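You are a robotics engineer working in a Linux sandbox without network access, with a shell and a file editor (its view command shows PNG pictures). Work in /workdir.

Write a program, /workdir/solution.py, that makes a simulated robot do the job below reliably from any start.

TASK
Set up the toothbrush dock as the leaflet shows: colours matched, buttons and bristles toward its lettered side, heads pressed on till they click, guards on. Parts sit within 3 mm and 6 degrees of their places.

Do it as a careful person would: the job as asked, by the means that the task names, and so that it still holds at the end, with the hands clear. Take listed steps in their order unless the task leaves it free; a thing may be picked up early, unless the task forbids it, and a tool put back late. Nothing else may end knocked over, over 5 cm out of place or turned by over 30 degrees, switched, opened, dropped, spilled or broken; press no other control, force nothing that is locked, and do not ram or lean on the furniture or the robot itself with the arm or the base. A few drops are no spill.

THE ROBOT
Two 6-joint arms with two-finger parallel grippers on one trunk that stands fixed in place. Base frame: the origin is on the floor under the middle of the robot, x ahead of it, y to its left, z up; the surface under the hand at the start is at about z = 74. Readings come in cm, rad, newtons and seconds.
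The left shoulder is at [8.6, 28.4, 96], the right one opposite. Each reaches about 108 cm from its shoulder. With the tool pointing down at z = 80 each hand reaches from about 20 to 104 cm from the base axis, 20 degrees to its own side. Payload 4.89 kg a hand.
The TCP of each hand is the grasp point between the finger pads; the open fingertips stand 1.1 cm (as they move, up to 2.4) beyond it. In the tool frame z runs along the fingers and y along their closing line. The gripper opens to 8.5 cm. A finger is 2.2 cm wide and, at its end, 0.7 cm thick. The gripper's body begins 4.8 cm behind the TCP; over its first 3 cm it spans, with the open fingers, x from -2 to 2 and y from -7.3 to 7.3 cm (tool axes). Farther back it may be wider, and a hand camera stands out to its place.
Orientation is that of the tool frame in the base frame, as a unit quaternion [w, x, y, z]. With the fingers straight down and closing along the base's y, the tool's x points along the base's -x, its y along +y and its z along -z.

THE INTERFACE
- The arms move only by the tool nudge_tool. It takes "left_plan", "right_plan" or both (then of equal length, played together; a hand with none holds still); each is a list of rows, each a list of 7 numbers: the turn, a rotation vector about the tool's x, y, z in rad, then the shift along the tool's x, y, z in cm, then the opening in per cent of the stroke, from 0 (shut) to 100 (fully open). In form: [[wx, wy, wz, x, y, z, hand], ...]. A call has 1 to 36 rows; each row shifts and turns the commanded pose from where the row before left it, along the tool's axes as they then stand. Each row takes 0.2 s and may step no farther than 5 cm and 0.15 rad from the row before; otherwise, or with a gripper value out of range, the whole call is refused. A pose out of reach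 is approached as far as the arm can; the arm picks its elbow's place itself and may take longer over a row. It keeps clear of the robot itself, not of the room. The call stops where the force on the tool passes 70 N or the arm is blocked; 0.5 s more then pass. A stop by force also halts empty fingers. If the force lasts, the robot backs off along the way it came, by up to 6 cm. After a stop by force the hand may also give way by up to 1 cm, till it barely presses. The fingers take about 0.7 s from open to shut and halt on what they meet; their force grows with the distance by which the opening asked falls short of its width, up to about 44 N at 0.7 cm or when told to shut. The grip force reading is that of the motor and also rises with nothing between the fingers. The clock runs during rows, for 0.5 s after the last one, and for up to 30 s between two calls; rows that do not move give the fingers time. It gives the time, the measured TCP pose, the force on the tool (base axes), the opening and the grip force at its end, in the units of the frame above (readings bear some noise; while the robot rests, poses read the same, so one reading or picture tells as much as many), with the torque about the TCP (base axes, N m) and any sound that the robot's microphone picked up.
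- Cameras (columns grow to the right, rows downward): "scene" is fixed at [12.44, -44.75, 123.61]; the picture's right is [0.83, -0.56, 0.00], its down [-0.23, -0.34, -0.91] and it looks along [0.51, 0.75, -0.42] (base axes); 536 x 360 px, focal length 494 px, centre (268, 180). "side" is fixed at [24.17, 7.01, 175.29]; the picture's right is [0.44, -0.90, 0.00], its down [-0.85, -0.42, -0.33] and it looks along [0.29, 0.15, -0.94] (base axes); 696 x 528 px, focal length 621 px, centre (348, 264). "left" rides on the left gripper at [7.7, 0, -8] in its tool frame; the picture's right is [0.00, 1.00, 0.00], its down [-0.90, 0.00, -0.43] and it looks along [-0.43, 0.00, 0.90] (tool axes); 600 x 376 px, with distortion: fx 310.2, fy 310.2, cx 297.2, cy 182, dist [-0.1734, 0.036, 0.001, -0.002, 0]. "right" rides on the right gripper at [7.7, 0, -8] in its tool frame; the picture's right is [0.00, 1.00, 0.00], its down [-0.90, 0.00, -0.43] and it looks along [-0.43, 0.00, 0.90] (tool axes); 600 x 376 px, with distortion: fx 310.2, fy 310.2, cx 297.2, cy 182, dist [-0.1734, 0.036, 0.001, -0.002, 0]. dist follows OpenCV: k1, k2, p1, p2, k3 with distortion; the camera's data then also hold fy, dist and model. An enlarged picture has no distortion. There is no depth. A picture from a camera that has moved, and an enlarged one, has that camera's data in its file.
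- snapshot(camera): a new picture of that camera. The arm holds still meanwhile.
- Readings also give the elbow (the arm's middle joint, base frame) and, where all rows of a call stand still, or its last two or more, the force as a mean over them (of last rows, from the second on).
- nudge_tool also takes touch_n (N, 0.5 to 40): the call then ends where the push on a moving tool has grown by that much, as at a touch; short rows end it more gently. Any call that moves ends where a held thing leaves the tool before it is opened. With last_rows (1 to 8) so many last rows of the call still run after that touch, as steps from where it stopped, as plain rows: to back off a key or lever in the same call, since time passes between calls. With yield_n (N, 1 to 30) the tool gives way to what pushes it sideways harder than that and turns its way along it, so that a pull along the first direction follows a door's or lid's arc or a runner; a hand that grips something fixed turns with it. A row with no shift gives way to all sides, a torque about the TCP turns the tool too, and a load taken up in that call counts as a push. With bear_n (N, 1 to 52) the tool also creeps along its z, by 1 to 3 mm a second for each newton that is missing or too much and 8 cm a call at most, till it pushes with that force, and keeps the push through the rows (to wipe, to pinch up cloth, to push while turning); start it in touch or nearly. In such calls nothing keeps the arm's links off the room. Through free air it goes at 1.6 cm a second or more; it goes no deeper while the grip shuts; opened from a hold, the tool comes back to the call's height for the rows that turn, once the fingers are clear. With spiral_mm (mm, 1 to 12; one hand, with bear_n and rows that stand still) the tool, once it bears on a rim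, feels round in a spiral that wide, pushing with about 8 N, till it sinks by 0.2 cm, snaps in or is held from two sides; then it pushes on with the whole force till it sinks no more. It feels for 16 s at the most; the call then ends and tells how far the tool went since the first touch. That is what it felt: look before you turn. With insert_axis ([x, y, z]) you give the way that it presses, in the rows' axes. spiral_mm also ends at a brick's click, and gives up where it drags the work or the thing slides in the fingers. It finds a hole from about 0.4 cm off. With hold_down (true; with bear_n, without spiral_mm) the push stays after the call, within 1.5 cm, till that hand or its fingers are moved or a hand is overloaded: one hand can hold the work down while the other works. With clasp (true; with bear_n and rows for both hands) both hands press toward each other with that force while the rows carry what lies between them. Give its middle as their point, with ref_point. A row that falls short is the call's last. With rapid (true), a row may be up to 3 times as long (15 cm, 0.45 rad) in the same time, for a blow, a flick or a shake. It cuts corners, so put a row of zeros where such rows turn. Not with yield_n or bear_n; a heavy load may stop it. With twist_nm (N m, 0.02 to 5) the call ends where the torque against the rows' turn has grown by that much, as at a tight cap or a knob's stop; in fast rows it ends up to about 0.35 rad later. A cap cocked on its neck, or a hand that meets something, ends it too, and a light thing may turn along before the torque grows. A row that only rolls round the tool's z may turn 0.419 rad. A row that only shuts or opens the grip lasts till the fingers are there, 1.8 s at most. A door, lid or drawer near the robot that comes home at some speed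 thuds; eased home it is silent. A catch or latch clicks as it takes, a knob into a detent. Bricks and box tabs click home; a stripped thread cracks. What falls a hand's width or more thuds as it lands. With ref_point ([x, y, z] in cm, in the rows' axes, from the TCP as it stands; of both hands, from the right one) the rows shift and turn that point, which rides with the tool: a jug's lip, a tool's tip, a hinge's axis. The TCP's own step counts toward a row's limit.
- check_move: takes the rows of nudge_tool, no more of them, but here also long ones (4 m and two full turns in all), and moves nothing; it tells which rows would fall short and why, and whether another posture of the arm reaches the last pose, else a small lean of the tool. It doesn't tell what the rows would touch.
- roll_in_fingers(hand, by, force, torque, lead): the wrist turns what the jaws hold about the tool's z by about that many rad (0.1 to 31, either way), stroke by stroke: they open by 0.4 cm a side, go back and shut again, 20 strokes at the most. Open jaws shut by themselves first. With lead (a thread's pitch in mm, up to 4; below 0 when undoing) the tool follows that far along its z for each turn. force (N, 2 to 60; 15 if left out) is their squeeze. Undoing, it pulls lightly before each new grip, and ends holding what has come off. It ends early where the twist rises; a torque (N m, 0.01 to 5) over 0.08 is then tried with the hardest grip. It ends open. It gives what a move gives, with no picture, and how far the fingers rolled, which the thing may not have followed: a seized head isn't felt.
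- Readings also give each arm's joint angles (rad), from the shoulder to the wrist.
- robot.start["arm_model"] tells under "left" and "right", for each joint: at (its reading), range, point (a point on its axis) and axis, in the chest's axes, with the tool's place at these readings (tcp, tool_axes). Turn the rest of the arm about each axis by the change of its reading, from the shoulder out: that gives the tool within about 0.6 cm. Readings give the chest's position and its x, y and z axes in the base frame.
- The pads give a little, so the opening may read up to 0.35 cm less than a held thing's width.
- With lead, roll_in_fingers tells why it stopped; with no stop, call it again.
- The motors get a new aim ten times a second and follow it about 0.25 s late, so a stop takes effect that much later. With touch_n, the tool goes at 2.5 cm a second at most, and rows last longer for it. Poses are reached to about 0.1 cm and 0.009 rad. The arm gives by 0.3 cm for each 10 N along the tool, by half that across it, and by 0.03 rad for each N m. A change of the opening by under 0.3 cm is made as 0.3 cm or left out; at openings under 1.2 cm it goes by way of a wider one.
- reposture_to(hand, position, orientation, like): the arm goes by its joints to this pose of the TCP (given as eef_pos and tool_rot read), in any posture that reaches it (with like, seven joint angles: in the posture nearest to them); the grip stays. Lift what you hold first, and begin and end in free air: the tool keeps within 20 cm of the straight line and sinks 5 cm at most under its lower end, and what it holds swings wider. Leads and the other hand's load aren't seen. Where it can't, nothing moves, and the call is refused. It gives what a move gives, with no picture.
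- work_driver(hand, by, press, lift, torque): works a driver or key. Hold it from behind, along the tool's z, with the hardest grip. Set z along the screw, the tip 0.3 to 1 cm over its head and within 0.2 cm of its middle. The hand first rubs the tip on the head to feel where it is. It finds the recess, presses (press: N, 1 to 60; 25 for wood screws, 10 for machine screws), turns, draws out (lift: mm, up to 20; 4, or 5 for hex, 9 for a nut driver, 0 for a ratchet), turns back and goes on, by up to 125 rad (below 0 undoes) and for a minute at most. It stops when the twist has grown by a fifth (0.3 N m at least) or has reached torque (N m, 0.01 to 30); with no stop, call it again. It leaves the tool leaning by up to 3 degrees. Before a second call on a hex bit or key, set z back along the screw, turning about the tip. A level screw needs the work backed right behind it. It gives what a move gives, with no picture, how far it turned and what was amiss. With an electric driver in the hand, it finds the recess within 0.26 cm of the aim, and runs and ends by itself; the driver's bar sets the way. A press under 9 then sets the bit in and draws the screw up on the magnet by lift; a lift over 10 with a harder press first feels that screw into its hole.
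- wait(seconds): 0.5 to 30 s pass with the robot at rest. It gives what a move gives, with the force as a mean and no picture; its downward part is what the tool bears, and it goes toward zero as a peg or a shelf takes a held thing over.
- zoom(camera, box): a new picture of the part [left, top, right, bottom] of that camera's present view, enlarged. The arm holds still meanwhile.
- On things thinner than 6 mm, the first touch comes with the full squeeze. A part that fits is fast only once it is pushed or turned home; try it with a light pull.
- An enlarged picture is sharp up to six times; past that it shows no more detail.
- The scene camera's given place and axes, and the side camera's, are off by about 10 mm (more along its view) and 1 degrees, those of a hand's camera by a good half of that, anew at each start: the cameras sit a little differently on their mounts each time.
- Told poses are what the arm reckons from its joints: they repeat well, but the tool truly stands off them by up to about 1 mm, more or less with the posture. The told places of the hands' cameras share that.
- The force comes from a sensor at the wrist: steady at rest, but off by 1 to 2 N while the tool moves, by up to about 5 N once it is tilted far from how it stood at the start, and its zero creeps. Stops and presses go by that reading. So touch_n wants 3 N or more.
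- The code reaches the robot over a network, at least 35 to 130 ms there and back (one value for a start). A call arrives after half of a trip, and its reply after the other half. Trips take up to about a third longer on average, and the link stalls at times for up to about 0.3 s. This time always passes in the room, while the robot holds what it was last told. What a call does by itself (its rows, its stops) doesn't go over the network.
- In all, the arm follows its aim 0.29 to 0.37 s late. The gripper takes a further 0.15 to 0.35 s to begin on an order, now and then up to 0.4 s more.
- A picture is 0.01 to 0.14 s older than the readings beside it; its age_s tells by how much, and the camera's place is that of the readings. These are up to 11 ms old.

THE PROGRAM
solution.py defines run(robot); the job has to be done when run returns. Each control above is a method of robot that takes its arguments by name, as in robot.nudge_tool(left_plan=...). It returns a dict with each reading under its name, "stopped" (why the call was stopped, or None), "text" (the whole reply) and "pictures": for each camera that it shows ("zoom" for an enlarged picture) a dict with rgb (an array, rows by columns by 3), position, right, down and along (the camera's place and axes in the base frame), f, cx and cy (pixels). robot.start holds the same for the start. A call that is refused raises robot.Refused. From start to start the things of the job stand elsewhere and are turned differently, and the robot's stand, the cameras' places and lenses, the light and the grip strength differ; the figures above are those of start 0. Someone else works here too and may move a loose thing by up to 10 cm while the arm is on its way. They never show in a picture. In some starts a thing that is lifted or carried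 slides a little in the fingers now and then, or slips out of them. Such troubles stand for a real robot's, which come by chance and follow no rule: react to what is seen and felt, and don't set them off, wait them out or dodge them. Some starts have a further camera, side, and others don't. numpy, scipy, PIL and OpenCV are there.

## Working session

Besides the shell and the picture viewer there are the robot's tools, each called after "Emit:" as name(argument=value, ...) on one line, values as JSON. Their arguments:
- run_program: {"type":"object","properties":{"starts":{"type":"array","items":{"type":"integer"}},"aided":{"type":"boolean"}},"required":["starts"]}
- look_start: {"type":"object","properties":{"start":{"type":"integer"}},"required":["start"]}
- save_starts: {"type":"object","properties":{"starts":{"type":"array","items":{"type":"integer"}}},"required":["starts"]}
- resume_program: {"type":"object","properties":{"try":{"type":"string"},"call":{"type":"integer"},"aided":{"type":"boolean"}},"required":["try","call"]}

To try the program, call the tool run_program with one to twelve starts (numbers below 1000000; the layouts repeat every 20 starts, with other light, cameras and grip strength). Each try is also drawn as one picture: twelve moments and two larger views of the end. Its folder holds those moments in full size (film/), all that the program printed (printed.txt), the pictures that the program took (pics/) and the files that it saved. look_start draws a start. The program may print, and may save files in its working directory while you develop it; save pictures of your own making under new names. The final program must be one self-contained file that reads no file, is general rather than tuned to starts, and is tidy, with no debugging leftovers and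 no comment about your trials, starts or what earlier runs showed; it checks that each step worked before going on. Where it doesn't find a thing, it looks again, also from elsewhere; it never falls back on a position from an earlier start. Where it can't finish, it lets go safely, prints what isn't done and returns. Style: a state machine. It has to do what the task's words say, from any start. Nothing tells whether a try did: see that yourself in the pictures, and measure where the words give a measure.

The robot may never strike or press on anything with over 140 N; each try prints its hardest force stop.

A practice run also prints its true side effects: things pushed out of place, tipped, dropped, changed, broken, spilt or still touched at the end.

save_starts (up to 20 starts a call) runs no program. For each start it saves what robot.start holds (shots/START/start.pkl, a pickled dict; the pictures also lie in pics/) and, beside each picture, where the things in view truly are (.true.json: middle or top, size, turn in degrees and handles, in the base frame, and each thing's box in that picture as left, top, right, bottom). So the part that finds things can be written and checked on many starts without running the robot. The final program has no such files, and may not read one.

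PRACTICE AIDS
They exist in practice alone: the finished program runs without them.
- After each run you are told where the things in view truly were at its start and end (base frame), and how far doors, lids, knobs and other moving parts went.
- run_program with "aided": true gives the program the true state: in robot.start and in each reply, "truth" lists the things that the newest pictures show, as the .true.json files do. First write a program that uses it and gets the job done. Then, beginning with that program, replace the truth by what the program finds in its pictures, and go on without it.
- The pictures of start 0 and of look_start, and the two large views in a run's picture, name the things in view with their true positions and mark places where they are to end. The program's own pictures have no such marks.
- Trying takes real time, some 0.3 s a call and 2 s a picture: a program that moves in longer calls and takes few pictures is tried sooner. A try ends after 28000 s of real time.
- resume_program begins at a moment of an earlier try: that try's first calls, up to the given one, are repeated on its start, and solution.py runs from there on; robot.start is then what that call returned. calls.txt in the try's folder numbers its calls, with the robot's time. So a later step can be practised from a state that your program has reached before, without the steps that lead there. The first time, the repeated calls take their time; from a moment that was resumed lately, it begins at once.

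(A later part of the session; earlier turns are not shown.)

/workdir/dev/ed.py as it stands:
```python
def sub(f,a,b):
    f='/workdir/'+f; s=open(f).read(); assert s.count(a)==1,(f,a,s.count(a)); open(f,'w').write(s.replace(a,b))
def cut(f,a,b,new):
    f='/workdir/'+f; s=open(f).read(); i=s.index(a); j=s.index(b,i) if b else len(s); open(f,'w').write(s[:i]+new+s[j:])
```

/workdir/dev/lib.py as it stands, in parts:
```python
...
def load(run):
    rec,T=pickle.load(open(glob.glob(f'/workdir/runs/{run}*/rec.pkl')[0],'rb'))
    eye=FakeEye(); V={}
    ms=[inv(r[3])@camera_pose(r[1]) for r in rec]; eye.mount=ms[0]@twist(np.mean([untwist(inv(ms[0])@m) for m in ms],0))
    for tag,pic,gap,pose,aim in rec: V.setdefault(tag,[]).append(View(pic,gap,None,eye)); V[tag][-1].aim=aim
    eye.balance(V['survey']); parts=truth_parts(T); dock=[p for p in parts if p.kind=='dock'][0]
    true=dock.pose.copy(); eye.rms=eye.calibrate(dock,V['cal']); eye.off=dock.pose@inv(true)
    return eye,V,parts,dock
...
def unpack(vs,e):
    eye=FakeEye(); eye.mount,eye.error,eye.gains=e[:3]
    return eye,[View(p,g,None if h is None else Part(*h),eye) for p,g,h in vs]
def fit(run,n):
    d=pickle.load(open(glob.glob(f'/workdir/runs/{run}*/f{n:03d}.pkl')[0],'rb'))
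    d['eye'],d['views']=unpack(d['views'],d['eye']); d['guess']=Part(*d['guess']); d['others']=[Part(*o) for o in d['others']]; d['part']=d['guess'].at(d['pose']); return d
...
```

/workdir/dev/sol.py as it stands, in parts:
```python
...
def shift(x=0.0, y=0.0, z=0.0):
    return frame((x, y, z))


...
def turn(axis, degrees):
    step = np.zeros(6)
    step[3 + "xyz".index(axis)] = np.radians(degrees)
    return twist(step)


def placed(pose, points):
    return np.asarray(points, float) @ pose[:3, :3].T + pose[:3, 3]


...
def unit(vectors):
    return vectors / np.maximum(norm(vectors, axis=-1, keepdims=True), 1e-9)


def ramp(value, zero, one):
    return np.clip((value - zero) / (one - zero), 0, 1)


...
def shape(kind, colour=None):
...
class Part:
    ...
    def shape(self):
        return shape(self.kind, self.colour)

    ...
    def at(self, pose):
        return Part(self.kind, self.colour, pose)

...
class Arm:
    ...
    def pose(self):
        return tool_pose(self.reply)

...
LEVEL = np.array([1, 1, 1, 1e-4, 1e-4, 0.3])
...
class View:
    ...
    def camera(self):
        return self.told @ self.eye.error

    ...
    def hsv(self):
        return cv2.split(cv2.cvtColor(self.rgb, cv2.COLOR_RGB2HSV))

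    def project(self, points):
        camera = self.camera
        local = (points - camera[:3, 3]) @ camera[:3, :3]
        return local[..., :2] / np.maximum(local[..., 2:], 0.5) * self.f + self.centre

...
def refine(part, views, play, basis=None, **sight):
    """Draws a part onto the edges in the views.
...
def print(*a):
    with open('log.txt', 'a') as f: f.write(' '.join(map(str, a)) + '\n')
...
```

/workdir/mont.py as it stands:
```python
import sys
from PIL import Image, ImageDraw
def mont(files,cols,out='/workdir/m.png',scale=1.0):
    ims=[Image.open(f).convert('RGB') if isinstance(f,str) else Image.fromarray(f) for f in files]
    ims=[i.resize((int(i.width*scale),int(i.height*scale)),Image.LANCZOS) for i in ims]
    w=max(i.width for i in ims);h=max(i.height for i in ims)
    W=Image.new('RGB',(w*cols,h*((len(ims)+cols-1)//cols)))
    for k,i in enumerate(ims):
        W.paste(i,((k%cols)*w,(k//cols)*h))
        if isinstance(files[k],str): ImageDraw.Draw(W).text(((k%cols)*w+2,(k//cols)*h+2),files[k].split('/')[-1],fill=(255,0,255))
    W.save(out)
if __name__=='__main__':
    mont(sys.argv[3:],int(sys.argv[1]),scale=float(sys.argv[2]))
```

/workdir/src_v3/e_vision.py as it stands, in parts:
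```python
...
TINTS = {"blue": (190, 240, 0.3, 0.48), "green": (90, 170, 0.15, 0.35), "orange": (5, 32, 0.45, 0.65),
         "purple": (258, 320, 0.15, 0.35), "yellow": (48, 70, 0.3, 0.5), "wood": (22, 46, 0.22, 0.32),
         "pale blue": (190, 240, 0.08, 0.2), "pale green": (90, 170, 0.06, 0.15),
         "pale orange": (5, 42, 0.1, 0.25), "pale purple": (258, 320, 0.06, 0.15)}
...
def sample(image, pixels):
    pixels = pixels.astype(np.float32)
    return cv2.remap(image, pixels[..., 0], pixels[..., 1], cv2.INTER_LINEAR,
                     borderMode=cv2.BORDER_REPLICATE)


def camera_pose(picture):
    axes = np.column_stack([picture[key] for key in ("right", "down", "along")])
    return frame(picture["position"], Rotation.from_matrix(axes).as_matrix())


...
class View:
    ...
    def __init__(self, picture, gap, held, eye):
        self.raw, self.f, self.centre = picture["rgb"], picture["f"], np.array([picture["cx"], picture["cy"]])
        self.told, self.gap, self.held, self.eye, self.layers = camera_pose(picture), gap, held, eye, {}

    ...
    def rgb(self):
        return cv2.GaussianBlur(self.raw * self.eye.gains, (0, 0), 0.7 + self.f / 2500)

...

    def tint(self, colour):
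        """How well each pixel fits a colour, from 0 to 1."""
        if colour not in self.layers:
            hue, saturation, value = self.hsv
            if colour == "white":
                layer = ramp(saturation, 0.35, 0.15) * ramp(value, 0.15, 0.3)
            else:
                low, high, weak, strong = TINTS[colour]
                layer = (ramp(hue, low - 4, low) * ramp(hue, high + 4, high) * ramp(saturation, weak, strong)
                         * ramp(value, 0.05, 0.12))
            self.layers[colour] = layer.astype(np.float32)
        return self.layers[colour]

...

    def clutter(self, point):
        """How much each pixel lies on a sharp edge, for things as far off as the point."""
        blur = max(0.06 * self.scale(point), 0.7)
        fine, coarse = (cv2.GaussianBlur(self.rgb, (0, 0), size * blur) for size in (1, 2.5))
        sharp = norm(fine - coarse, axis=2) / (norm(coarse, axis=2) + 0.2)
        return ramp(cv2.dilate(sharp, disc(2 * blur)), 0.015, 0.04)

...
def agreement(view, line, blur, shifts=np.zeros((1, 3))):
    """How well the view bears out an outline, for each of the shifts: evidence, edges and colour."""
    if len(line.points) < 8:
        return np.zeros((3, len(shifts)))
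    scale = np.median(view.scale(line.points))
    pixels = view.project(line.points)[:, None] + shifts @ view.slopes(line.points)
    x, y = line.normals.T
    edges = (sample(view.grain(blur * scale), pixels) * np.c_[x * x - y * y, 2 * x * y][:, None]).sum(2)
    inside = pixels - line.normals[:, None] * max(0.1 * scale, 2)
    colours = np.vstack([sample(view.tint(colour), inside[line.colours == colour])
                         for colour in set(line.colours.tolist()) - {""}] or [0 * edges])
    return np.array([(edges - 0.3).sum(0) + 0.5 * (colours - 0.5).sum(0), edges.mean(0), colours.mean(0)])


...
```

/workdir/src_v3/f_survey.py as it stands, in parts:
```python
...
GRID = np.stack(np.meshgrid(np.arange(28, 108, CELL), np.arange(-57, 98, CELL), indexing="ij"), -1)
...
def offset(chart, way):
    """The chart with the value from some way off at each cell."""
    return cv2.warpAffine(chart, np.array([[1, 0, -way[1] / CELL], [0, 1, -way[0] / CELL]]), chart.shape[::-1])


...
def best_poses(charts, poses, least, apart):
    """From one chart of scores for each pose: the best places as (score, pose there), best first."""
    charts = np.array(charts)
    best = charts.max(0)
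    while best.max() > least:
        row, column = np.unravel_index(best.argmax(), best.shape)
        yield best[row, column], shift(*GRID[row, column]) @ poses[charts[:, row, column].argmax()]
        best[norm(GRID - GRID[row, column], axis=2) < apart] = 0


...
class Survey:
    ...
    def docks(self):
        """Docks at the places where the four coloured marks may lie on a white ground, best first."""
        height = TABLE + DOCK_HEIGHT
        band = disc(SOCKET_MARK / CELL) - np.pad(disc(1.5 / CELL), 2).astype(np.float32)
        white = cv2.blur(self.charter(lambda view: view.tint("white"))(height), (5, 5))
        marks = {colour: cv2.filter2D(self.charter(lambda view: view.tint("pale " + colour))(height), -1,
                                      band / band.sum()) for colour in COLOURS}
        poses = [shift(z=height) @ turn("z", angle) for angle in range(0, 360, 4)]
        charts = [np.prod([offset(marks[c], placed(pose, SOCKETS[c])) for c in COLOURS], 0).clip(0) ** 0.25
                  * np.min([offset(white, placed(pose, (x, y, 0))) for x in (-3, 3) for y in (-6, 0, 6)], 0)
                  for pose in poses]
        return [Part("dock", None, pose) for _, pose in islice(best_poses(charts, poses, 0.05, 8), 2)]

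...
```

```bash
cd /workdir; for s in 26 29 31 32; do echo == $s; ls -la --time-style=full-iso runs/023_start$s | awk '{print $5,$7,$9}' | tail -12 | tr '\n' ';'; echo; tail -5 runs/023_start$s/log.txt | cut -c1-200; tail -5 runs/023_start$s/printed.txt 2>/dev/null | cut -c1-300; tail -2 runs/023_start$s/calls.txt 2>/dev/null| cut -c1-200; done; for s in 16 19 23 24 25 27 28 30; do echo $s $(stat -c %y runs/023_start$s/survey1.pkl runs/023_start$s/log.txt | cut -c12-19); done; dmesg 2>/dev/null | tail -5
```

```text
== 26
  ;4096 16:19:54.301634334 .;4096 16:19:22.049633155 ..;4096 16:45:58.425691502 .link;61 16:19:54.305634334 log.txt;4096 16:45:58.417691501 pics;0 16:19:13.557632845 printed.txt;90437 16:19:13.023474859 solution.py;5432153 16:19:54.305634334 survey1.pkl;
[0 t0 cpu1] start
[1 t3 cpu1] survey
[18 t24 cpu1] calibrate
== 29
  ;4096 16:20:25.734490406 .;4096 16:19:22.049633155 ..;4096 16:40:08.845678725 .link;160 16:20:25.734490406 log.txt;4096 16:40:08.845678725 pics;0 16:18:25.929631104 printed.txt;678307 16:20:25.734779396 s0033.pkl;90437 16:18:25.596722566 solution.py;5432153 16:19:12.437632804 survey1.pkl;
[0 t0 cpu0] start
[1 t2 cpu0] survey
[18 t25 cpu1] calibrate
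    [-0.17  0.46 -0.87 -0.    0.01 -0.01] [67.35 19.03 77.59] y60.8 t0.0
[33 t72 cpu13] take_stock
== 31
  ;4096 16:20:03.861634683 .;4096 16:19:22.049633155 ..;4096 16:45:19.325690072 .link;61 16:20:03.869634684 log.txt;4096 16:20:33.297635759 pics;0 16:19:20.155154804 printed.txt;90437 16:19:19.753494828 solution.py;5432153 16:20:03.869634684 survey1.pkl;
[0 t0 cpu0] start
[1 t3 cpu0] survey
[18 t26 cpu1] calibrate
== 32
  ;4096 16:20:00.825634573 .;4096 16:19:22.049633155 ..;4096 16:45:57.465691466 .link;61 16:20:00.833634573 log.txt;4096 16:45:57.457691466 pics;0 16:19:22.393633168 printed.txt;90437 16:19:22.055248251 solution.py;5432153 16:20:00.833634573 survey1.pkl;
[0 t0 cpu1] start
[1 t2 cpu1] survey
[18 t24 cpu1] calibrate
16 16:19:23 17:19:19
19 16:19:21 17:35:53
23 16:18:19 17:20:34
24 16:18:20 17:21:09
25 16:18:30 17:42:54
27 16:18:29 17:20:37
28 16:19:11 17:24:51
30 16:19:52 17:24:17
```

```bash
cd /workdir; sed -n 225,360p runs/023_start25/log.txt | cut -c1-190
```

```text
   #70 measure_seat green ringed handle [66.83  6.97 75.18] y-52.9 t0.0 d[-0.11  0.03  0.  ] e0.69 ev60
   #71 held head [66.84  6.94 93.67] y-53.1 t0.2 d[ 0.02  0.02 -0.01] e0.68 ev87 | T[-0.11  0.08  0.05] y-53 t0
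       in tool [-1.13 -0.03 -7.73] y-180.0 t10.2
   #72 measure_seat green ringed handle [66.97  6.89 75.18] y-52.9 t0.0 d[ 0.03 -0.04  0.  ] e0.75 ev61
   #73 held head [66.98  6.9  93.64] y-52.6 t0.3 d[ 0.02  0.02 -0.01] e0.68 ev87 | T[-0.05  0.12  0.08] y-53 t0
       in tool [-1.13 -0.03 -7.73] y-180.0 t10.3
   #74 measure_seat green ringed handle [66.85  6.97 75.18] y-52.9 t0.0 d[-0.09  0.03  0.  ] e0.66 ev57
   #75 held head [66.83  6.97 93.73] y-52.6 t0.3 d[ 0.02  0.02 -0.01] e0.70 ev89 | T[-0.02  0.07  0.09] y-53 t1
       in tool [-1.13 -0.02 -7.73] y-180.0 t10.3
   #76 measure_seat green ringed handle [66.86  6.97 75.18] y-52.9 t0.0 d[-0.09  0.03  0.  ] e0.71 ev60
   seated tool 97.29089719342191
   stop stopped in row 22 (left hand): the force on the tool changed by as much as  [67.08, 6.71, 97.86] [-0.3, -0.1, 2.5]
[372 t1078 cpu230] press
   heard snap [67.06, 6.71, 97.3] [-0.3, 0.2, 17.9]
[384 t1096 cpu230] take_stock
[384 t1096 cpu230] choose
   head cost 32.2 gap 2.8 tool [ 72.62 -27.7   82.21] y-176.2 t30.0 rel [ 3.25 -0.    6.93]
[384 t1096 cpu230] approach
   #77 approach head [ 73.34 -27.62  74.59] y-175.9 t0.0 d[0.08 0.04 0.  ] e0.63 ev123 | T[-10.83  30.82  14.93] y-53 t0
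[390 t1114 cpu230] pick
   gap 1.18 held [ 3.26 -0.   -6.93] y0.0 t30.1
[396 t1125 cpu230] carry
   to None [63.83 63.23 73.98] y-52.9 t0.0 cost 28.1
[399 t1147 cpu230] put_down
   stop stopped in row 24 (left hand): the force on the tool changed by as much as  [64.4, 62.7, 81.61] [-0.8, 0.1, 1.3]
[403 t1158 cpu230] take_stock
   #78 recognise head [64.11 63.12 73.97] y-53.0 t0.0 d[ 0.1  -0.1  -0.01] e0.61 ev208 | T[ 12.32 -48.69  15.55] y-53 t0
[408 t1172 cpu232] choose
   head cost 0.5 gap 2.8 tool [64.11 63.12 81.77] y127.0 t0.0 rel [0.  0.  7.8]
[408 t1172 cpu232] approach
   #79 approach head [64.16 63.11 73.97] y-53.6 t0.0 d[ 0.04 -0.02 -0.  ] e0.60 ev71 | T[ 12.28 -48.67  15.55] y-53 t0
[413 t1183 cpu232] pick
   gap 1.18 held [-0.03 -0.   -7.82] y180.0 t0.1
[419 t1193 cpu232] carry
   to orange [71.73 10.56 89.48] y-52.9 t0.0 cost 0.2
[421 t1204 cpu232] insert
   #80 SLID head [71.95 10.48 93.4 ] y-52.6 t0.5 d[ 0.01 -0.02 -0.35] e0.66 ev84 | T[ 4.51  3.94 -3.89] y-53 t0
       in tool [-0.09 -0.01 -8.16] y180.0 t0.6
   #81 SLID head [71.95 10.47 93.4 ] y-52.6 t0.5 d[ 0.03 -0.01 -0.35] e0.64 ev167 | T[ 4.49  3.92 -3.88] y-53 t0
       in tool [-0.08 -0.   -8.16] y-180.0 t0.6
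   #82 measure_seat orange ringed handle [71.78 10.55 75.18] y-52.9 t0.0 d[ 0.06 -0.01 -0.  ] e0.69 ev58
   #83 held head [71.74 10.51 93.72] y-53.1 t0.0 d[-0.01 -0.01  0.01] e0.65 ev84 | T[-4.91 -3.48 -4.2 ] y-53 t0
       in tool [-0.09 -0.   -8.16] y-180.0 t0.6
   #84 measure_seat orange ringed handle [71.76 10.53 75.18] y-52.9 t0.0 d[ 0.04 -0.02 -0.  ] e0.66 ev55
   seated tool 97.63908011179718
   stop stopped in row 19 (left hand): the force on the tool changed by as much as  [71.8, 10.56, 98.85] [0.6, -0.4, 1.4]
[428 t1217 cpu233] press
   heard snap [71.78, 10.61, 97.53] [0.0, -0.7, 24.9]
[445 t1241 cpu233] take_stock
   #85 recognise guard [ 67.55 -15.19  74.6 ] y99.4 t0.0 d[0.05 0.06 0.32] e0.83 ev141 | T[-0.05 -0.01 -0.07] y-261 t0
   #86 recognise guard [ 66.85 -10.53  74.62] y18.9 t0.0 d[0.1  0.22 0.34] e0.81 ev136 | T[-0.05  0.03 -0.09] y-161 t0
   #87 recognise guard [ 60.57 -20.87  74.61] y61.9 t0.0 d[0.07 0.13 0.33] e0.77 ev127 | T[ 0.03  0.07 -0.08] y-118 t0
   #88 recognise guard [ 69.48 -29.14  74.57] y123.8 t0.0 d[ 0.23 -0.14  0.29] e0.80 ev134 | T[ 0.02  0.04 -0.04] y-55 t0
[461 t1279 cpu239] choose
   guard cost 2.2 gap 3.7 tool [ 60.57 -20.87  77.91] y151.9 t0.0 rel [-0.   0.   3.3]
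[461 t1279 cpu240] approach
   #89 approach guard [ 60.62 -20.86  74.61] y62.1 t0.0 d[ 0.05  0.01 -0.  ] e0.88 ev63 | T[-0.02  0.06 -0.08] y-118 t0
[466 t1293 cpu240] pick
   gap 2.04 held [ 0.    0.   -3.35] y-90.0 t0.1
[472 t1304 cpu240] carry
   heard thud [65.66, -9.56, 104.16] [0.5, -0.6, 0.9]
   stop stopped in row 15 (left hand): the held thing left the tool; the commanded  [65.66, -9.56, 104.16] [0.5, -0.6, 0.9]
carry: stopped in row 15 (left hand): the held thing left the tool; the commanded pose is now the measured one
[473 t1308 cpu241] recover
   heard thud [65.66, -9.55, 104.16] [0.5, -0.4, 1.0]
[477 t1313 cpu241] survey
[494 t1341 cpu241] find_dock
   #90 dock_at dock [69.34  8.76 77.58] y-52.9 t0.0 d[ 0.01  0.02 -0.  ] e0.95 ev616 | T[-0.04  0.04  0.02] y-53 t0
[498 t1350 cpu244] check
   #91 recognise guard [78.2  15.13 95.73] y89.4 t90.0 d[ 0.61  0.53 -0.43] e0.25 ev-41 BAD | T[-10.56 -24.92 -20.03] y-161 t0
[502 t1361 cpu246] take_stock
   #92 recognise guard [ 67.54 -15.19  74.59] y99.3 t0.0 d[-0.01  0.   -0.  ] e0.83 ev140 | T[-0.04 -0.01 -0.07] y-261 t0
   #93 recognise guard [ 66.84 -10.53  74.58] y19.0 t0.0 d[-0.01  0.   -0.03] e0.80 ev138 | T[-0.04  0.03 -0.06] y-161 t0
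   #94 recognise guard [ 69.47 -29.11  74.62] y124.4 t0.0 d[-0.    0.02  0.05] e0.77 ev126 | T[ 0.03  0.01 -0.1 ] y-55 t0
   #95 recognise guard [ 69.34 -30.44  73.98] y3.1 t0.0 d[-0.91  1.31 -0.3 ] e0.22 ev-29 BAD | T[0.16 1.34 0.54] y-55 t0
   #96 recognise guard [ 69.07 -28.49  75.68] y-53.2 t90.0 d[-0.65 -1.22  0.23] e0.15 ev-37 BAD | T[ 1.4  -1.13  0.02] y-55 t0
   #97 recognise guard [ 69.22 -16.72  75.13] y-129.5 t90.0 d[ 0.61  1.48 -0.32] e0.01 ev-40 BAD | T[-0.86  0.82  0.57] y-261 t0
   #98 recognise guard [67.58 -8.29 75.22] y3.7 t90.0 d[ 1.15 -1.2  -0.23] e0.39 ev-4 BAD | T[-0.85 -1.05  0.48] y-161 t0
[530 t1434 cpu258] choose
   guard cost 2.4 gap 3.4 tool [ 67.54 -15.19  77.89] y99.3 t0.0 rel [0.  0.  3.3]
[530 t1434 cpu259] approach
   #99 approach guard [ 67.6  -15.25  74.59] y99.1 t0.0 d[ 0.06 -0.06 -0.  ] e0.91 ev66 | T[-0.1   0.05 -0.07] y-261 t0
[535 t1449 cpu259] pick
   gap 1.78 held [-0.03 -0.   -3.34] y-0.0 t0.0
[541 t1460 cpu259] carry
   to blue [62.39  3.03 94.98] y127.1 t0.0 cost 0.1
[543 t1466 cpu259] insert
   #100 held guard [62.43  3.05 99.09] y127.0 t0.4 d[ 0.04  0.03 -0.07] e0.52 ev23 | T[-0.13  0.04  0.04] y-233 t0
       in tool [-0.03 -0.05 -3.41] y0.0 t0.1
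   #101 measure_seat head [62.24  3.34 89.48] y-52.9 t0.0 d[ 0.08  0.   -0.  ] e0.68 ev68 | T[-0.01  0.09  0.04] y-53 t0
   seated tool 98.38851317181064
   stop stopped in row 23 (left hand): the force on the tool changed by as much as  [62.36, 3.07, 98.34] [0.6, -0.4, 2.4]
[545 t1472 cpu259] release
   #102 recognise guard [62.38  3.02 95.03] y127.0 t0.0 d[-0.01 -0.01  0.05] e0.74 ev123 | T[ 0.02  0.08 -0.01] y-233 t0
[552 t1484 cpu261] take_stock
[552 t1484 cpu261] choose
   guard cost 3.6 gap 3.7 tool [ 66.93 -10.81  77.86] y109.0 t10.0 rel [-0.28 -0.    3.28]
[552 t1484 cpu262] approach
   #103 approach guard [ 66.89 -10.54  74.58] y19.0 t0.0 d[ 0.06 -0.01 -0.  ] e0.90 ev62 | T[-0.09  0.04 -0.06] y-161 t0
[558 t1505 cpu262] pick
   gap 2.04 held [-0.32 -0.   -3.27] y-90.0 t10.0
[564 t1517 cpu262] carry
   to orange [71.96 10.27 94.98] y127.1 t0.0 cost 1.2
[566 t1526 cpu262] insert
   #104 held guard [71.79 10.21 99.11] y126.9 t0.6 d[-0.   -0.   -0.06] e0.75 ev25 | T[ 0.01 -0.    0.01] y-53 t0
       in tool [-0.33 -0.   -3.33] y-90.0 t10.2
   #105 measure_seat head [71.67 10.59 89.48] y-52.9 t0.0 d[-0.06  0.02 -0.  ] e0.62 ev43 | T[-4.84 -3.56  0.04] y-53 t0
   #106 held guard [71.97 10.28 99.21] y127.4 t0.1 d[-0.01  0.01 -0.07] e0.72 ev23 | T[0.03 0.01 0.01] y-53 t0
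       in tool [-0.34 -0.02 -3.34] y-90.0 t10.3
   #107 measure_seat head [71.68 10.57 89.48] y-52.9 t0.0 d[-0.05 -0.   -0.  ] e0.62 ev44 | T[-4.85 -3.54  0.04] y-53 t0
   seated tool 98.3262705399791
   stop stopped in row 25 (left hand): the force on the tool changed by as much as  [72.3, 10.53, 98.27] [0.0, -0.8, 2.2]
[570 t1535 cpu263] release
   #108 recognise guard [72.04 10.3  95.  ] y126.3 t0.0 d[0.08 0.03 0.02] e0.71 ev113 | T[-0.04  0.   -0.08] y-53 t0
[577 t1548 cpu266] take_stock
[577 t1548 cpu266] choose
   guard cost 5.4 gap 3.4 tool [ 69.06 -28.5   77.82] y124.4 t10.0 rel [-0.17 -0.    3.28]
[577 t1548 cpu266] approach
   #109 approach guard [ 69.49 -29.14  74.62] y124.3 t0.0 d[ 0.01 -0.02 -0.  ] e0.84 ev70 | T[ 0.01  0.04 -0.1 ] y-55 t0
[583 t1573 cpu266] pick
   gap 1.78 held [-0.2  -0.   -3.28] y-0.0 t9.7
[589 t1584 cpu266] carry
   to green [67.18  6.65 94.98] y127.1 t0.0 cost 1.1
[591 t1592 cpu266] insert
   #110 held guard [67.06  6.61 98.99] y126.8 t0.2 d[-0.01  0.02 -0.05] e0.64 ev18 | T[-0.06  0.09  0.03] y-53 t0
       in tool [-0.17 -0.   -3.33] y0.0 t9.7
   #111 measure_seat head [66.91  6.94 89.48] y-52.9 t0.0 d[-0.04 -0.01 -0.  ] e0.70 ev91 | T[-0.08  0.09  0.04] y-53 t0
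   #112 held guard [67.19  6.66 99.24] y127.3 t0.2 d[ 0.01 -0.01 -0.03] e0.71 ev21 | T[-0.08  0.04 -0.01] y-53 t0
       in tool [-0.21 -0.01 -3.32] y-0.0 t9.7
   #113 measure_seat head [66.92  6.94 89.48] y-52.9 t0.0 d[-0.02 -0.01  0.  ] e0.70 ev99 | T[-0.09  0.09  0.04] y-53 t0
   seated tool 98.21137574961814
   stop stopped in row 23 (left hand): the force on the tool changed by as much as  [66.76, 7.23, 98.22] [1.4, -0.6, 2.3]
[595 t1600 cpu267] release
   #114 recognise guard [67.21  6.6  94.98] y127.0 t0.0 d[ 0.04 -0.05  0.  ] e0.74 ev112 | T[-0.01  0.    0.05] y-53 t0
[602 t1613 cpu269] take_stock
take_stock: no guard is found
```

```bash
cd /workdir; sed -n 366,500p runs/023_start19/log.txt | grep -v "BAD\|in tool\|stop stopped" | cut -c1-170; sed -n 360,381p runs/023_start24/log.txt | cut -c1-170
```

```text
   #116 approach guard [62.46  0.93 74.61] y131.8 t0.0 d[ 0.02  0.   -0.  ] e0.86 ev62 | T[ 0.04 -0.03 -0.08] y-228 t0
[605 t1551 cpu303] pick
pick: stopped in row 8 (left hand): the held thing left the tool; the commanded pose is now the measured one
[610 t1561 cpu303] recover
[614 t1566 cpu303] survey
[631 t1599 cpu303] find_dock
   #117 dock_at dock [66.24 20.38 77.59] y-82.6 t0.0 d[-0.01  0.01  0.  ] e0.93 ev539 | T[0.06 0.02 0.01] y-83 t0
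[635 t1612 cpu307] check
   #118 recognise guard [57.4  18.96 95.04] y97.5 t0.0 d[0.03 0.11 0.05] e0.80 ev100 | T[ 0.   -0.06 -0.11] y-262 t0
   #119 recognise guard [75.23 21.15 95.  ] y97.1 t0.0 d[ 0.01 -0.01  0.01] e0.76 ev112 | T[-0.03  0.05  0.03] y-83 t0
[643 t1634 cpu312] take_stock
   #120 recognise guard [70.57  3.3  74.59] y171.7 t0.0 d[ 0.04 -0.01 -0.05] e0.78 ev123 | T[ 0.03 -0.   -0.06] y-189 t0
   #121 recognise guard [59.46  2.52 75.57] y88.0 t90.0 d[ 0.62 -0.09  0.11] e0.73 ev161 | T[-0.02 -0.01  0.03] y-186 t90
   #122 recognise guard [59.42  2.51 75.61] y-84.1 t90.0 d[ 0.57 -0.1   0.15] e0.73 ev230 | T[ 0.03  0.   -0.01] y-186 t90
[654 t1674 cpu319] choose
   guard cost 4.5 gap 3.4 tool [70.42  3.32 77.94] y171.7 t10.0 rel [-0.73  0.    3.28]
[654 t1674 cpu321] approach
   #123 approach guard [70.57  3.31 74.59] y171.5 t0.0 d[-0.    0.01  0.  ] e0.91 ev65 | T[ 0.03 -0.01 -0.06] y-189 t0
[659 t1696 cpu321] pick
   gap 1.76 held [-0.74 -0.   -3.26] y-0.0 t10.2
[665 t1707 cpu321] carry
   to green [63.31 19.62 94.99] y97.4 t0.0 cost 1.3
[667 t1715 cpu321] insert
   #124 held guard [63.17 19.72 99.02] y97.5 t0.4 d[ 0.04 -0.02 -0.06] e0.67 ev29 | T[0.03 0.08 0.01] y-263 t0
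   #125 measure_seat head [63.34 19.95 89.49] y-82.6 t0.0 d[ 0.07 -0.05 -0.  ] e0.64 ev37 | T[5.86 0.78 0.03] y-83 t0
   #126 held guard [63.42 19.59 99.14] y97.5 t0.1 d[ 0.03 -0.02 -0.05] e0.58 ev16 | T[ 0.08  0.01 -0.01] y-263 t0
   #127 measure_seat head [63.32 19.97 89.49] y-82.6 t0.0 d[ 0.06 -0.03 -0.  ] e0.63 ev37 | T[5.88 0.76 0.03] y-83 t0
   seated tool 98.38396969409993
[671 t1724 cpu322] release
   #128 recognise guard [63.41 19.47 94.99] y97.5 t0.0 d[ 0.1  -0.16  0.  ] e0.78 ev107 | T[0.09 0.03 0.04] y-262 t0
[678 t1737 cpu324] take_stock
[678 t1737 cpu324] choose
   guard cost 59.3 gap 4.0 tool [60.51  1.65 77.31] y84.0 t10.0 rel [ 0.43 -1.17  1.8 ]
[678 t1737 cpu335] approach
   #129 approach guard [59.42  2.48 75.61] y89.0 t90.0 d[ 0.   -0.03  0.  ] e0.90 ev75 | T[ 0.02  0.03 -0.01] y-186 t90
[684 t1770 cpu335] pick
   gap 2.28 held [ 0.45  1.17 -1.84] y-180.0 t90.0
[690 t1780 cpu335] carry
   to None [ 50.98 -24.43  75.32] y-66.0 t90.0 cost 55.2
[692 t1796 cpu336] put_down
[696 t1808 cpu336] take_stock
   #130 recognise guard [ 50.7  -24.13  75.04] y-105.6 t90.0 d[-0.02  0.09  0.02] e0.68 ev119 | T[ 0.07  0.01 -0.04] y-157 t90
   #131 recognise guard [ 50.7  -24.13  75.03] y-67.8 t90.0 d[-0.01  0.09  0.01] e0.69 ev164 | T[ 0.07  0.01 -0.03] y-157 t90
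[702 t1822 cpu338] choose
   guard cost 37.9 gap 3.4 tool [ 53.45 -22.93  76.44] y-156.4 t55.0 rel [0.56 0.   3.26]
[702 t1822 cpu341] approach
   #132 approach guard [ 50.7  -24.12  75.03] y15.3 t90.0 d[-0.    0.01 -0.  ] e0.82 ev52 | T[ 0.07  0.   -0.03] y-157 t90
[707 t1838 cpu341] pick
   gap 1.76 held [ 0.46 -0.   -3.2 ] y180.0 t35.0
[713 t1849 cpu341] carry
   to None [ 52.   -24.    73.99] y-82.6 t0.0 cost 27.4
[714 t1855 cpu341] put_down
[718 t1866 cpu341] take_stock
   #133 recognise guard [ 52.04 -24.    76.26] y97.2 t180.0 d[-0.05  0.03 -0.08] e0.81 ev151
[722 t1875 cpu343] choose
   guard cost 55.0 gap 3.7 tool [ 50.71 -24.16  76.67] y-172.8 t35.0 rel [-0.86 -0.    1.11]
[722 t1875 cpu347] approach
   #134 approach guard [ 52.11 -24.01  76.26] y97.4 t180.0 d[ 0.07 -0.01 -0.  ] e0.80 ev65
[727 t1892 cpu347] pick
   gap 2.04 held [-0.8  -0.   -1.15] y-90.0 t145.0
[733 t1903 cpu347] carry
   to None [ 49.   -10.18  75.17] y0.0 t90.0 cost 48.7
[734 t1911 cpu349] put_down
[738 t1922 cpu349] take_stock
   #135 recognise guard [48.98 -8.   74.87] y0.2 t90.0 d[-0.06 -0.08 -0.  ] e0.67 ev107 | T[ 0.11 -0.03  0.03] y-180 t90
   #136 recognise guard [49.01 -7.99 74.81] y0.1 t90.0 d[-0.04 -0.08 -0.06] e0.66 ev144 | T[ 0.09 -0.03  0.09] y-180 t90
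[744 t1940 cpu352] choose
   guard cost 40.5 gap 3.7 tool [ 49.02 -10.99  76.37] y90.1 t55.0 rel [0.44 0.   3.35]
[744 t1940 cpu355] approach
   #137 approach guard [49.03 -7.97 74.81] y-0.0 t90.0 d[ 0.02  0.02 -0.  ] e0.80 ev56 | T[ 0.07 -0.05  0.09] y-180 t90
[749 t1958 cpu355] pick
   gap 2.09 held [ 0.4  -0.   -3.37] y-90.0 t34.8
[755 t1969 cpu355] carry
   to None [ 52.   -24.    73.99] y-82.6 t0.0 cost 28.4
[756 t1977 cpu355] put_down
[760 t1988 cpu355] take_stock
   #138 recognise guard [ 51.92 -23.88  76.25] y97.0 t180.0 d[-0.01  0.04 -0.1 ] e0.80 ev150
[765 t2004 cpu356] choose
   guard cost 54.8 gap 3.7 tool [ 50.59 -24.04  76.66] y-173.0 t35.0 rel [-0.86 -0.    1.11]
[765 t2004 cpu361] approach
   #139 approach guard [ 52.02 -23.9   76.25] y97.1 t180.0 d[ 0.1  -0.02 -0.  ] e0.80 ev62
[770 t2020 cpu361] pick
   gap 2.04 held [-0.86  0.   -1.1 ] y-90.0 t144.8
[776 t2031 cpu361] carry
   to None [ 49.   -10.18  75.17] y0.0 t90.0 cost 48.7
[777 t2039 cpu363] put_down
[781 t2050 cpu363] take_stock
   #140 recognise guard [ 49.09 -10.2   74.81] y179.5 t90.0 d[-0.02  0.   -0.07] e0.78 ev104 | T[ 0.   -0.07  0.09] y0 t90
   #141 recognise guard [ 49.08 -10.19  74.83] y179.9 t90.0 d[-0.04  0.02 -0.04] e0.76 ev160 | T[ 0.02 -0.09  0.07] y0 t90
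[787 t2068 cpu366] choose
   guard cost 40.8 gap 3.7 tool [49.08 -7.61 76.72] y89.9 t35.0 rel [-1.03  0.    3.02]
[787 t2068 cpu368] approach
   #142 approach guard [ 49.07 -10.34  74.83] y179.6 t90.0 d[-0.   -0.15 -0.  ] e0.78 ev47 | T[0.02 0.07 0.07] y0 t90
[793 t2086 cpu368] pick
   gap 2.04 held [-0.98 -0.   -3.07] y90.0 t54.6
[799 t2097 cpu368] carry
   to None [ 52.   -24.    73.99] y-52.6 t0.0 cost 32.8
[802 t2117 cpu368] put_down
[806 t2128 cpu368] take_stock
   #143 recognise guard [ 52.   -23.94  74.02] y127.6 t0.0 d[0.01 0.1  0.03] e0.78 ev90 | T[ 0.1  -0.06 -0.09] y-233 t0
[810 t2136 cpu370] choose
   guard cost 1.2 gap 3.7 tool [ 52.   -23.94  77.32] y-142.4 t0.0 rel [-0.  -0.   3.3]
[810 t2136 cpu370] approach
   #144 approach guard [ 51.99 -23.92  74.02] y127.6 t0.0 d[-0.    0.02 -0.  ] e0.84 ev53 | T[ 0.11 -0.08 -0.09] y-233 t0
[815 t2148 cpu370] pick
   gap 2.04 held [ 0.03 -0.   -3.38] y-90.0 t0.1
[821 t2159 cpu370] carry
   to orange [69.26 20.39 94.99] y97.4 t0.0 cost 0.1
[823 t2168 cpu370] insert
   #145 held guard [69.24 20.43 99.22] y97.5 t0.1 d[-0.02  0.05 -0.05] e0.59 ev20 | T[ 0.06 -0.03  0.  ] y-262 t0
   #146 measure_seat head [69.17 20.77 89.49] y-82.6 t0.0 d[-0.04 -0.   -0.  ] e0.71 ev69 | T[ 0.03 -0.04  0.03] y-83 t0
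   seated tool 98.42270003746515
[825 t2175 cpu371] release
   #147 recognise guard [69.27 20.37 94.99] y97.6 t0.0 d[ 0.   -0.02  0.  ] e0.75 ev116 | T[ 0.03 -0.07  0.03] y-262 t0
[832 t2186 cpu373] take_stock
[832 t2186 cpu373] review
   #148 review blue handle [57.27 19.27 75.15] y-83.3 t0.0 d[-0.04  0.05 -0.04] e0.87 ev83 | T[0.03 0.09 0.02] y-84 t0
   #149 review blue ring [57.32 19.29 88.63] y-82.6 t0.0 d[ 0.    0.06 -0.05] e0.86 ev21 | T[0.08 0.01 0.07] y-104 t0
   #150 review head [57.32 19.3  89.4 ] y-82.6 t0.0 d[ 0.01  0.07 -0.09] e0.74 ev84 | T[0.08 0.02 0.11] y-83 t0
   #151 review guard [57.39 18.94 94.93] y-84.6 t0.0 d[ 0.03  0.09 -0.06] e0.75 ev101 | T[ 0.01 -0.04 -0.01] y-262 t0
   #152 review green handle [63.29 19.94 75.18] y-85.5 t0.0 d[ 0.03 -0.05 -0.01] e0.89 ev107 | T[ 0.11  0.02 -0.01] y-86 t0
   #153 review green ring [63.36 19.93 88.66] y-82.6 t0.0 d[ 0.09 -0.07 -0.03] e0.78 ev24 | T[ 0.04 -0.03  0.05] y-141 t0
   #154 review head [63.33 19.95 89.4 ] y-82.6 t0.0 d[ 0.07 -0.05 -0.09] e0.74 ev92 | T[5.87 0.78 0.12] y-83 t0
[541 t1474 cpu245] release
   #121 recognise guard [73.77 24.97 94.88] y100.4 t0.0 d[ 0.03  0.03 -0.04] e0.82 ev125 | T[0.03 0.03 0.14] y-80 t0
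[548 t1488 cpu247] take_stock
[548 t1488 cpu247] review
   #122 review blue handle [79.74 25.65 75.17] y100.6 t0.0 d[0.02 0.02 0.05] e0.88 ev87 | T[ 0.06 -0.12 -0.  ] y-260 t0
   #123 review blue ring [79.72 25.63 88.61] y100.1 t0.0 d[ 0.01  0.   -0.02] e0.68 ev17 | T[ 0.08 -0.03  0.1 ] y-90 t0
   #124 review head [79.79 25.64 89.35] y100.1 t0.0 d[ 0.07  0.02 -0.07] e0.39 ev62 BAD | T[ 0.01 -0.07  0.16] y-260 t0
   #125 review guard [79.72 26.03 94.88] y104.4 t0.0 d[ 0.07  0.03 -0.04] e0.75 ev110 | T[ 0.08 -0.03  0.15] y-79 t0
   #126 review green handle [73.84 24.61 75.13] y99.6 t0.0 d[0.03 0.04 0.  ] e0.87 ev100 | T[ 0.06 -0.19  0.04] y-260 t0
   #127 review green ring [73.89 24.6  88.59] y100.1 t0.0 d[ 0.08  0.03 -0.03] e0.78 ev22 | T[ 0.01 -0.1   0.12] y-79 t0
   #128 review head [73.87 24.59 89.38] y100.1 t0.0 d[ 0.06  0.02 -0.04] e0.66 ev89 | T[-5.87 -1.02  0.14] y-260 t0
   #129 review guard [73.8  25.02 94.92] y102.6 t0.0 d[ 0.05  0.08 -0.01] e0.81 ev121 | T[ 0.   -0.02  0.11] y-80 t0
   #130 review orange handle [67.9  23.64 75.12] y94.1 t0.0 d[-0.01  0.11 -0.  ] e0.85 ev99 | T[ 0.1  -0.2   0.05] y-261 t0
   #131 review orange ring [67.89 23.59 88.55] y100.1 t0.0 d[-0.02  0.07 -0.07] e0.62 ev13 | T[ 0.11 -0.09  0.15] y87 t0
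   #132 review head [67.93 23.62 89.33] y100.1 t0.0 d[ 0.02  0.11 -0.1 ] e0.79 ev111 | T[ 0.07 -0.06  0.19] y-260 t0
   #133 review guard [67.85 24.   94.88] y101.0 t0.0 d[ 0.01  0.11 -0.04] e0.73 ev109 | T[ 0.05 -0.1   0.14] y-80 t0
   #134 review purple handle [61.98 22.58 75.16] y100.1 t0.0 d[-0.02  0.13  0.04] e0.86 ev108 | T[ 0.12 -0.16  0.01] y-260 t0
   #135 review purple ring [62.   22.53 88.58] y100.1 t0.0 d[ 0.    0.08 -0.04] e0.80 ev22 | T[ 0.1  -0.03  0.12] y89 t0
   #136 review head [62.   22.57 89.41] y100.1 t0.0 d[ 0.    0.11 -0.01] e0.73 ev106 | T[-0.   -0.1   0.11] y-260 t0
   #137 review guard [61.99 22.91 94.88] y101.5 t0.0 d[ 0.06  0.08 -0.04] e0.76 ev120 | T[ 0.01 -0.11  0.04] y-260 t0
[564 t1544 cpu251] finish
Not done: the handle at the orange socket is not in its place.
```

```bash
cd /workdir; cat > /tmp/e6.py <<'E'
exec(open('/workdir/dev/ed.py').read())
cut('src/e_vision.py','    def tint(self, colour):','    def clutter(','''    @lru_cache(24)
    def tint(self, colour):
        """How well each pixel fits a colour, from 0 to 1."""
        hue, saturation, value = self.hsv
        if colour == "white":
            return ramp(saturation, 0.35, 0.15) * ramp(value, 0.15, 0.3)
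        low, high, weak, strong = TINTS[colour]
        return (ramp(hue, low - 4, low) * ramp(hue, high + 4, high) * ramp(saturation, weak, strong)
                * ramp(value, 0.05, 0.12))

    @lru_cache(20)
    def grain(self, blur):
        """The direction of the edges at a blur, as cosine and sine of twice their angle."""
        dy, dx = np.gradient(cv2.GaussianBlur(self.rgb, (0, 0), blur * 0.7) * blur, axis=(0, 1))
        terms = np.dstack([(dx * dx - dy * dy).sum(2), (2 * dx * dy).sum(2), (dx * dx + dy * dy).sum(2)])
        terms = cv2.GaussianBlur(terms, (0, 0), blur * 0.7)
        return terms[..., :2] / (terms[..., 2:] + 0.025 ** 2)

''')
sub('src/e_vision.py','self.told, self.gap, self.held, self.eye, self.layers = camera_pose(picture), gap, held, eye, {}','self.told, self.gap, self.held, self.eye = camera_pose(picture), gap, held, eye')
sub('src/e_vision.py','''    edges = (sample(view.grain(blur * scale), pixels) * np.c_''','''    grain = view.grain(round(max(float(blur * scale), 0.8), 1))
    edges = (sample(grain, pixels) * np.c_''')
cut('src/f_survey.py','    charts = np.array(charts)','        best[norm(GRID','''    best, which = np.zeros(GRID.shape[:2]), np.zeros(GRID.shape[:2], int)
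    for n, chart in enumerate(charts):
        which[chart > best] = n
        best = np.maximum(best, chart)
    while best.max() > least:
        row, column = np.unravel_index(best.argmax(), best.shape)
        yield best[row, column], shift(*GRID[row, column]) @ poses[which[row, column]]
''')
sub('src/f_survey.py','charts = [np.prod([offset(marks','charts = (np.prod([offset(marks')
sub('src/f_survey.py','''                  for pose in poses]
        return [Part("dock"''','''                  for pose in poses)
        return [Part("dock"''')
E
python3 /tmp/e6.py; python3 dev/t23.py; python3 - <<'E'
exec(open('/workdir/dev/lib.py').read())
d=fit('023_start19',131); v=d['views'][0]; print(v.rgb.dtype,v.tint('blue').dtype,v.grain(1.0).dtype, np.__version__)
E
cat dev/f.sh; dev/f.sh 023_start19 1 0.9 131 136 141
```

```text
0 10 MB now 10
import 106 MB now 103
(377, 600, 3) (377, 600, 3)
load 127 MB now 117
docks 233 MB now 214
chart 244 MB now 202
cal 282 MB now 273
chart 317 MB now 282
recognise blue handle
rec 317 MB now 288
approach blue handle
held green handle
float32 float32 float32 2.3.5
#!/bin/bash
# f.sh RUN COLS SCALE n n n
r=$(ls -d /workdir/runs/$1*|head -1); c=$2; s=$3; shift 3; python3 /workdir/mont.py $c $s $(for n in "$@"; do printf "$r/f%03d.jpg " $n; done)
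```

View /workdir/m.png

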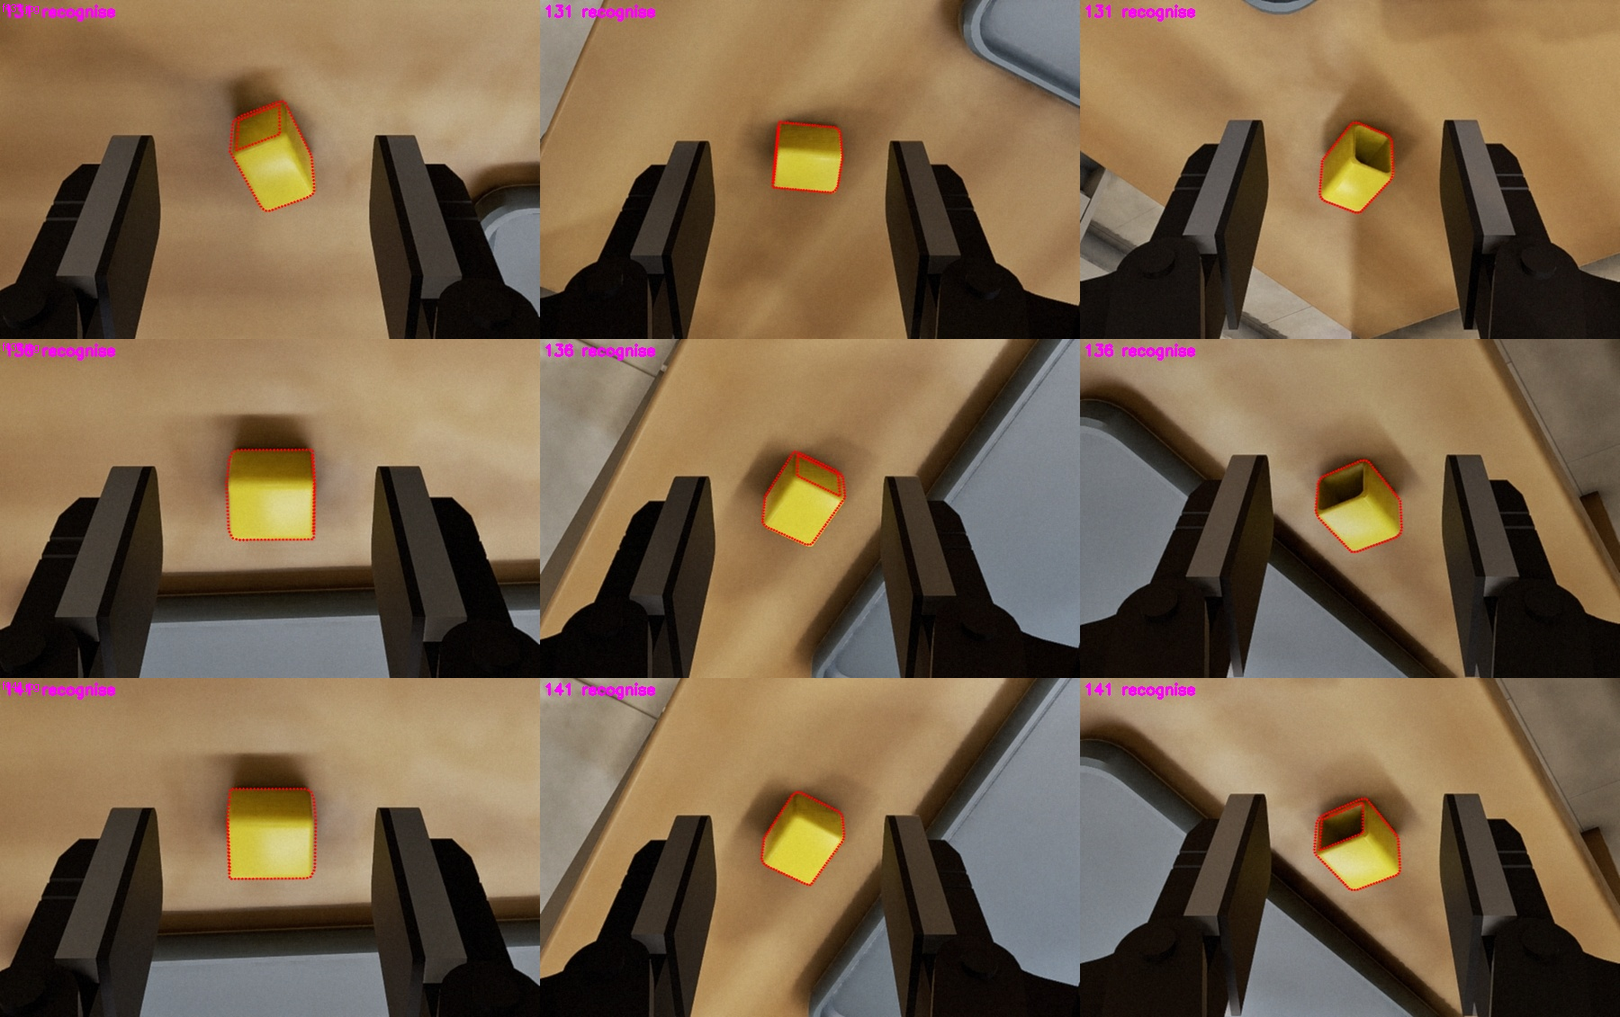

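```bash
cd /workdir; cat > dev/t24.py <<'E'
exec(open('/workdir/dev/lib.py').read())
import re
def hollow(guard, views):
    ring = np.array([(x, y, 0) for x in np.linspace(-1, 1, 7) for y in np.linspace(-1, 1, 7) if max(abs(x), abs(y)) == 1])
    out=[]
    for view in views:
        if unit(view.camera[:3,3]-guard.pose[:3,3])@guard.pose[:3,2] < -0.3:
            inside, rim = (np.median(sample(view.hsv[2], view.project(placed(guard.pose, ring*size))[None])) for size in ((.55,.42,0),(.93,.78,0)))
            out.append(inside/rim)
    return np.round(out,2)
for r in sorted(glob.glob('/workdir/runs/0[12][0-9]*/log.txt'))+sorted(glob.glob('/workdir/runs/01[5-9]*/printed.txt')):
    for l in open(r):
        m=re.match(r'\s+#(\d+) recognise guard .* t(\S+) d\[.* e(\S+) ev(\S+)',l)
        if m and float(m[2])>45 and float(m[3])>.56:
            run=r.split('/')[-2]
            try: d=pickle.load(open(f'/workdir/runs/{run}/f{int(m[1]):03d}.pkl','rb'))
            except FileNotFoundError: continue
            eye,V=unpack(d['views'],d['eye']); p=Part('guard',None,d['pose']); q=p.at(p.pose@shift(z=2.35)@turn('x',180))
            a,b=refine(p,V,LEVEL),refine(q,V,LEVEL)
            print(run,m[1],'t',m[2],f'ev {a.evidence:.0f} {b.evidence:.0f}',hollow(a.part,V),hollow(b.part,V))
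E
python3 dev/t24.py
```

```text
021_start14 121 t 180.0 ev 159 58 [0.39 0.49] []
021_start14 123 t 90.0 ev 163 120 [0.76] []
021_start14 124 t 90.0 ev 198 148 [0.79] [1.18]
022_start37 104 t 90.0 ev 108 81 [0.91] []
022_start37 105 t 90.0 ev 142 110 [] [0.91]
022_start37 106 t 90.0 ev 214 157 [0.9  0.54] [0.87]
022_start37 127 t 90.0 ev 92 73 [0.88] []
022_start37 128 t 90.0 ev 130 124 [0.88] [0.59]
022_start37 130 t 180.0 ev 139 58 [0.29 0.34] []
022_start37 132 t 90.0 ev 105 72 [0.91] []
022_start37 133 t 90.0 ev 131 140 [0.49] [0.86]
023_start19 121 t 90.0 ev 161 143 [1.14] []
023_start19 122 t 90.0 ev 230 227 [1.13] [0.55]
023_start19 130 t 90.0 ev 119 95 [1.11] []
023_start19 131 t 90.0 ev 164 144 [1.12] [0.62]
023_start19 133 t 180.0 ev 151 66 [0.28 0.27] []
023_start19 135 t 90.0 ev 107 94 [1.12] []
023_start19 136 t 90.0 ev 137 141 [1.05] [0.43]
023_start19 138 t 180.0 ev 150 66 [0.28 0.28] []
023_start19 140 t 90.0 ev 104 95 [] [1.]
023_start19 141 t 90.0 ev 160 133 [0.44] [1.01]
018_start13 109 t 90.0 ev 138 111 [0.96] []
018_start13 110 t 90.0 ev 187 182 [0.96] [0.86]
018_start13 127 t 180.0 ev 153 78 [0.42 0.37] []
018_start13 129 t 90.0 ev 119 107 [0.92] []
018_start13 130 t 90.0 ev 167 158 [0.67] [0.91]
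```

```bash
cd /workdir; python3 - <<'E'
s=open('/workdir/dev/t24.py').read()
s=s.replace("inside, rim = (np.median(sample(view.hsv[2], view.project(placed(guard.pose, ring*size))[None])) for size in ((.55,.42,0),(.93,.78,0)))","inside, rim = (sample(view.hsv[2], view.project(placed(guard.pose, ring*size))[None]) for size in ((.6,.45,0),(.93,.78,0)))").replace("out.append(inside/rim)","out+=[np.percentile(inside/rim,20),np.mean(abs(np.log(inside/rim)))]")
open('/workdir/dev/t24.py','w').write(s)
E
python3 dev/t24.py | grep -v "t 180"; dev/f.sh 023_start24 1 1 130 126
```

```text
021_start14 123 t 90.0 ev 163 120 [0.33 0.64] []
021_start14 124 t 90.0 ev 198 148 [0.44 0.55] [0.9  0.21]
022_start37 104 t 90.0 ev 108 81 [0.49 0.46] []
022_start37 105 t 90.0 ev 142 110 [] [0.72 0.19]
022_start37 106 t 90.0 ev 214 157 [0.53 0.45 0.34 0.68] [0.81 0.16]
022_start37 127 t 90.0 ev 92 73 [0.68 0.21] []
022_start37 128 t 90.0 ev 130 124 [0.69 0.21] [0.3  0.72]
022_start37 132 t 90.0 ev 105 72 [0.76 0.17] []
022_start37 133 t 90.0 ev 131 140 [0.32 0.75] [0.82 0.17]
023_start19 121 t 90.0 ev 161 143 [0.77 0.23] []
023_start19 122 t 90.0 ev 230 227 [0.81 0.24] [0.26 0.75]
023_start19 130 t 90.0 ev 119 95 [0.91 0.12] []
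023_start19 131 t 90.0 ev 164 144 [0.92 0.13] [0.42 0.55]
023_start19 135 t 90.0 ev 107 94 [0.84 0.16] []
023_start19 136 t 90.0 ev 137 141 [0.93 0.14] [0.29 0.79]
023_start19 140 t 90.0 ev 104 95 [] [0.89 0.12]
023_start19 141 t 90.0 ev 160 133 [0.3 0.8] [0.9  0.11]
018_start13 109 t 90.0 ev 138 111 [0.81 0.14] []
018_start13 110 t 90.0 ev 187 182 [0.81 0.14] [0.35 0.53]
018_start13 129 t 90.0 ev 119 107 [0.85 0.12] []
018_start13 130 t 90.0 ev 167 158 [0.38 0.6 ] [0.85 0.12]
```

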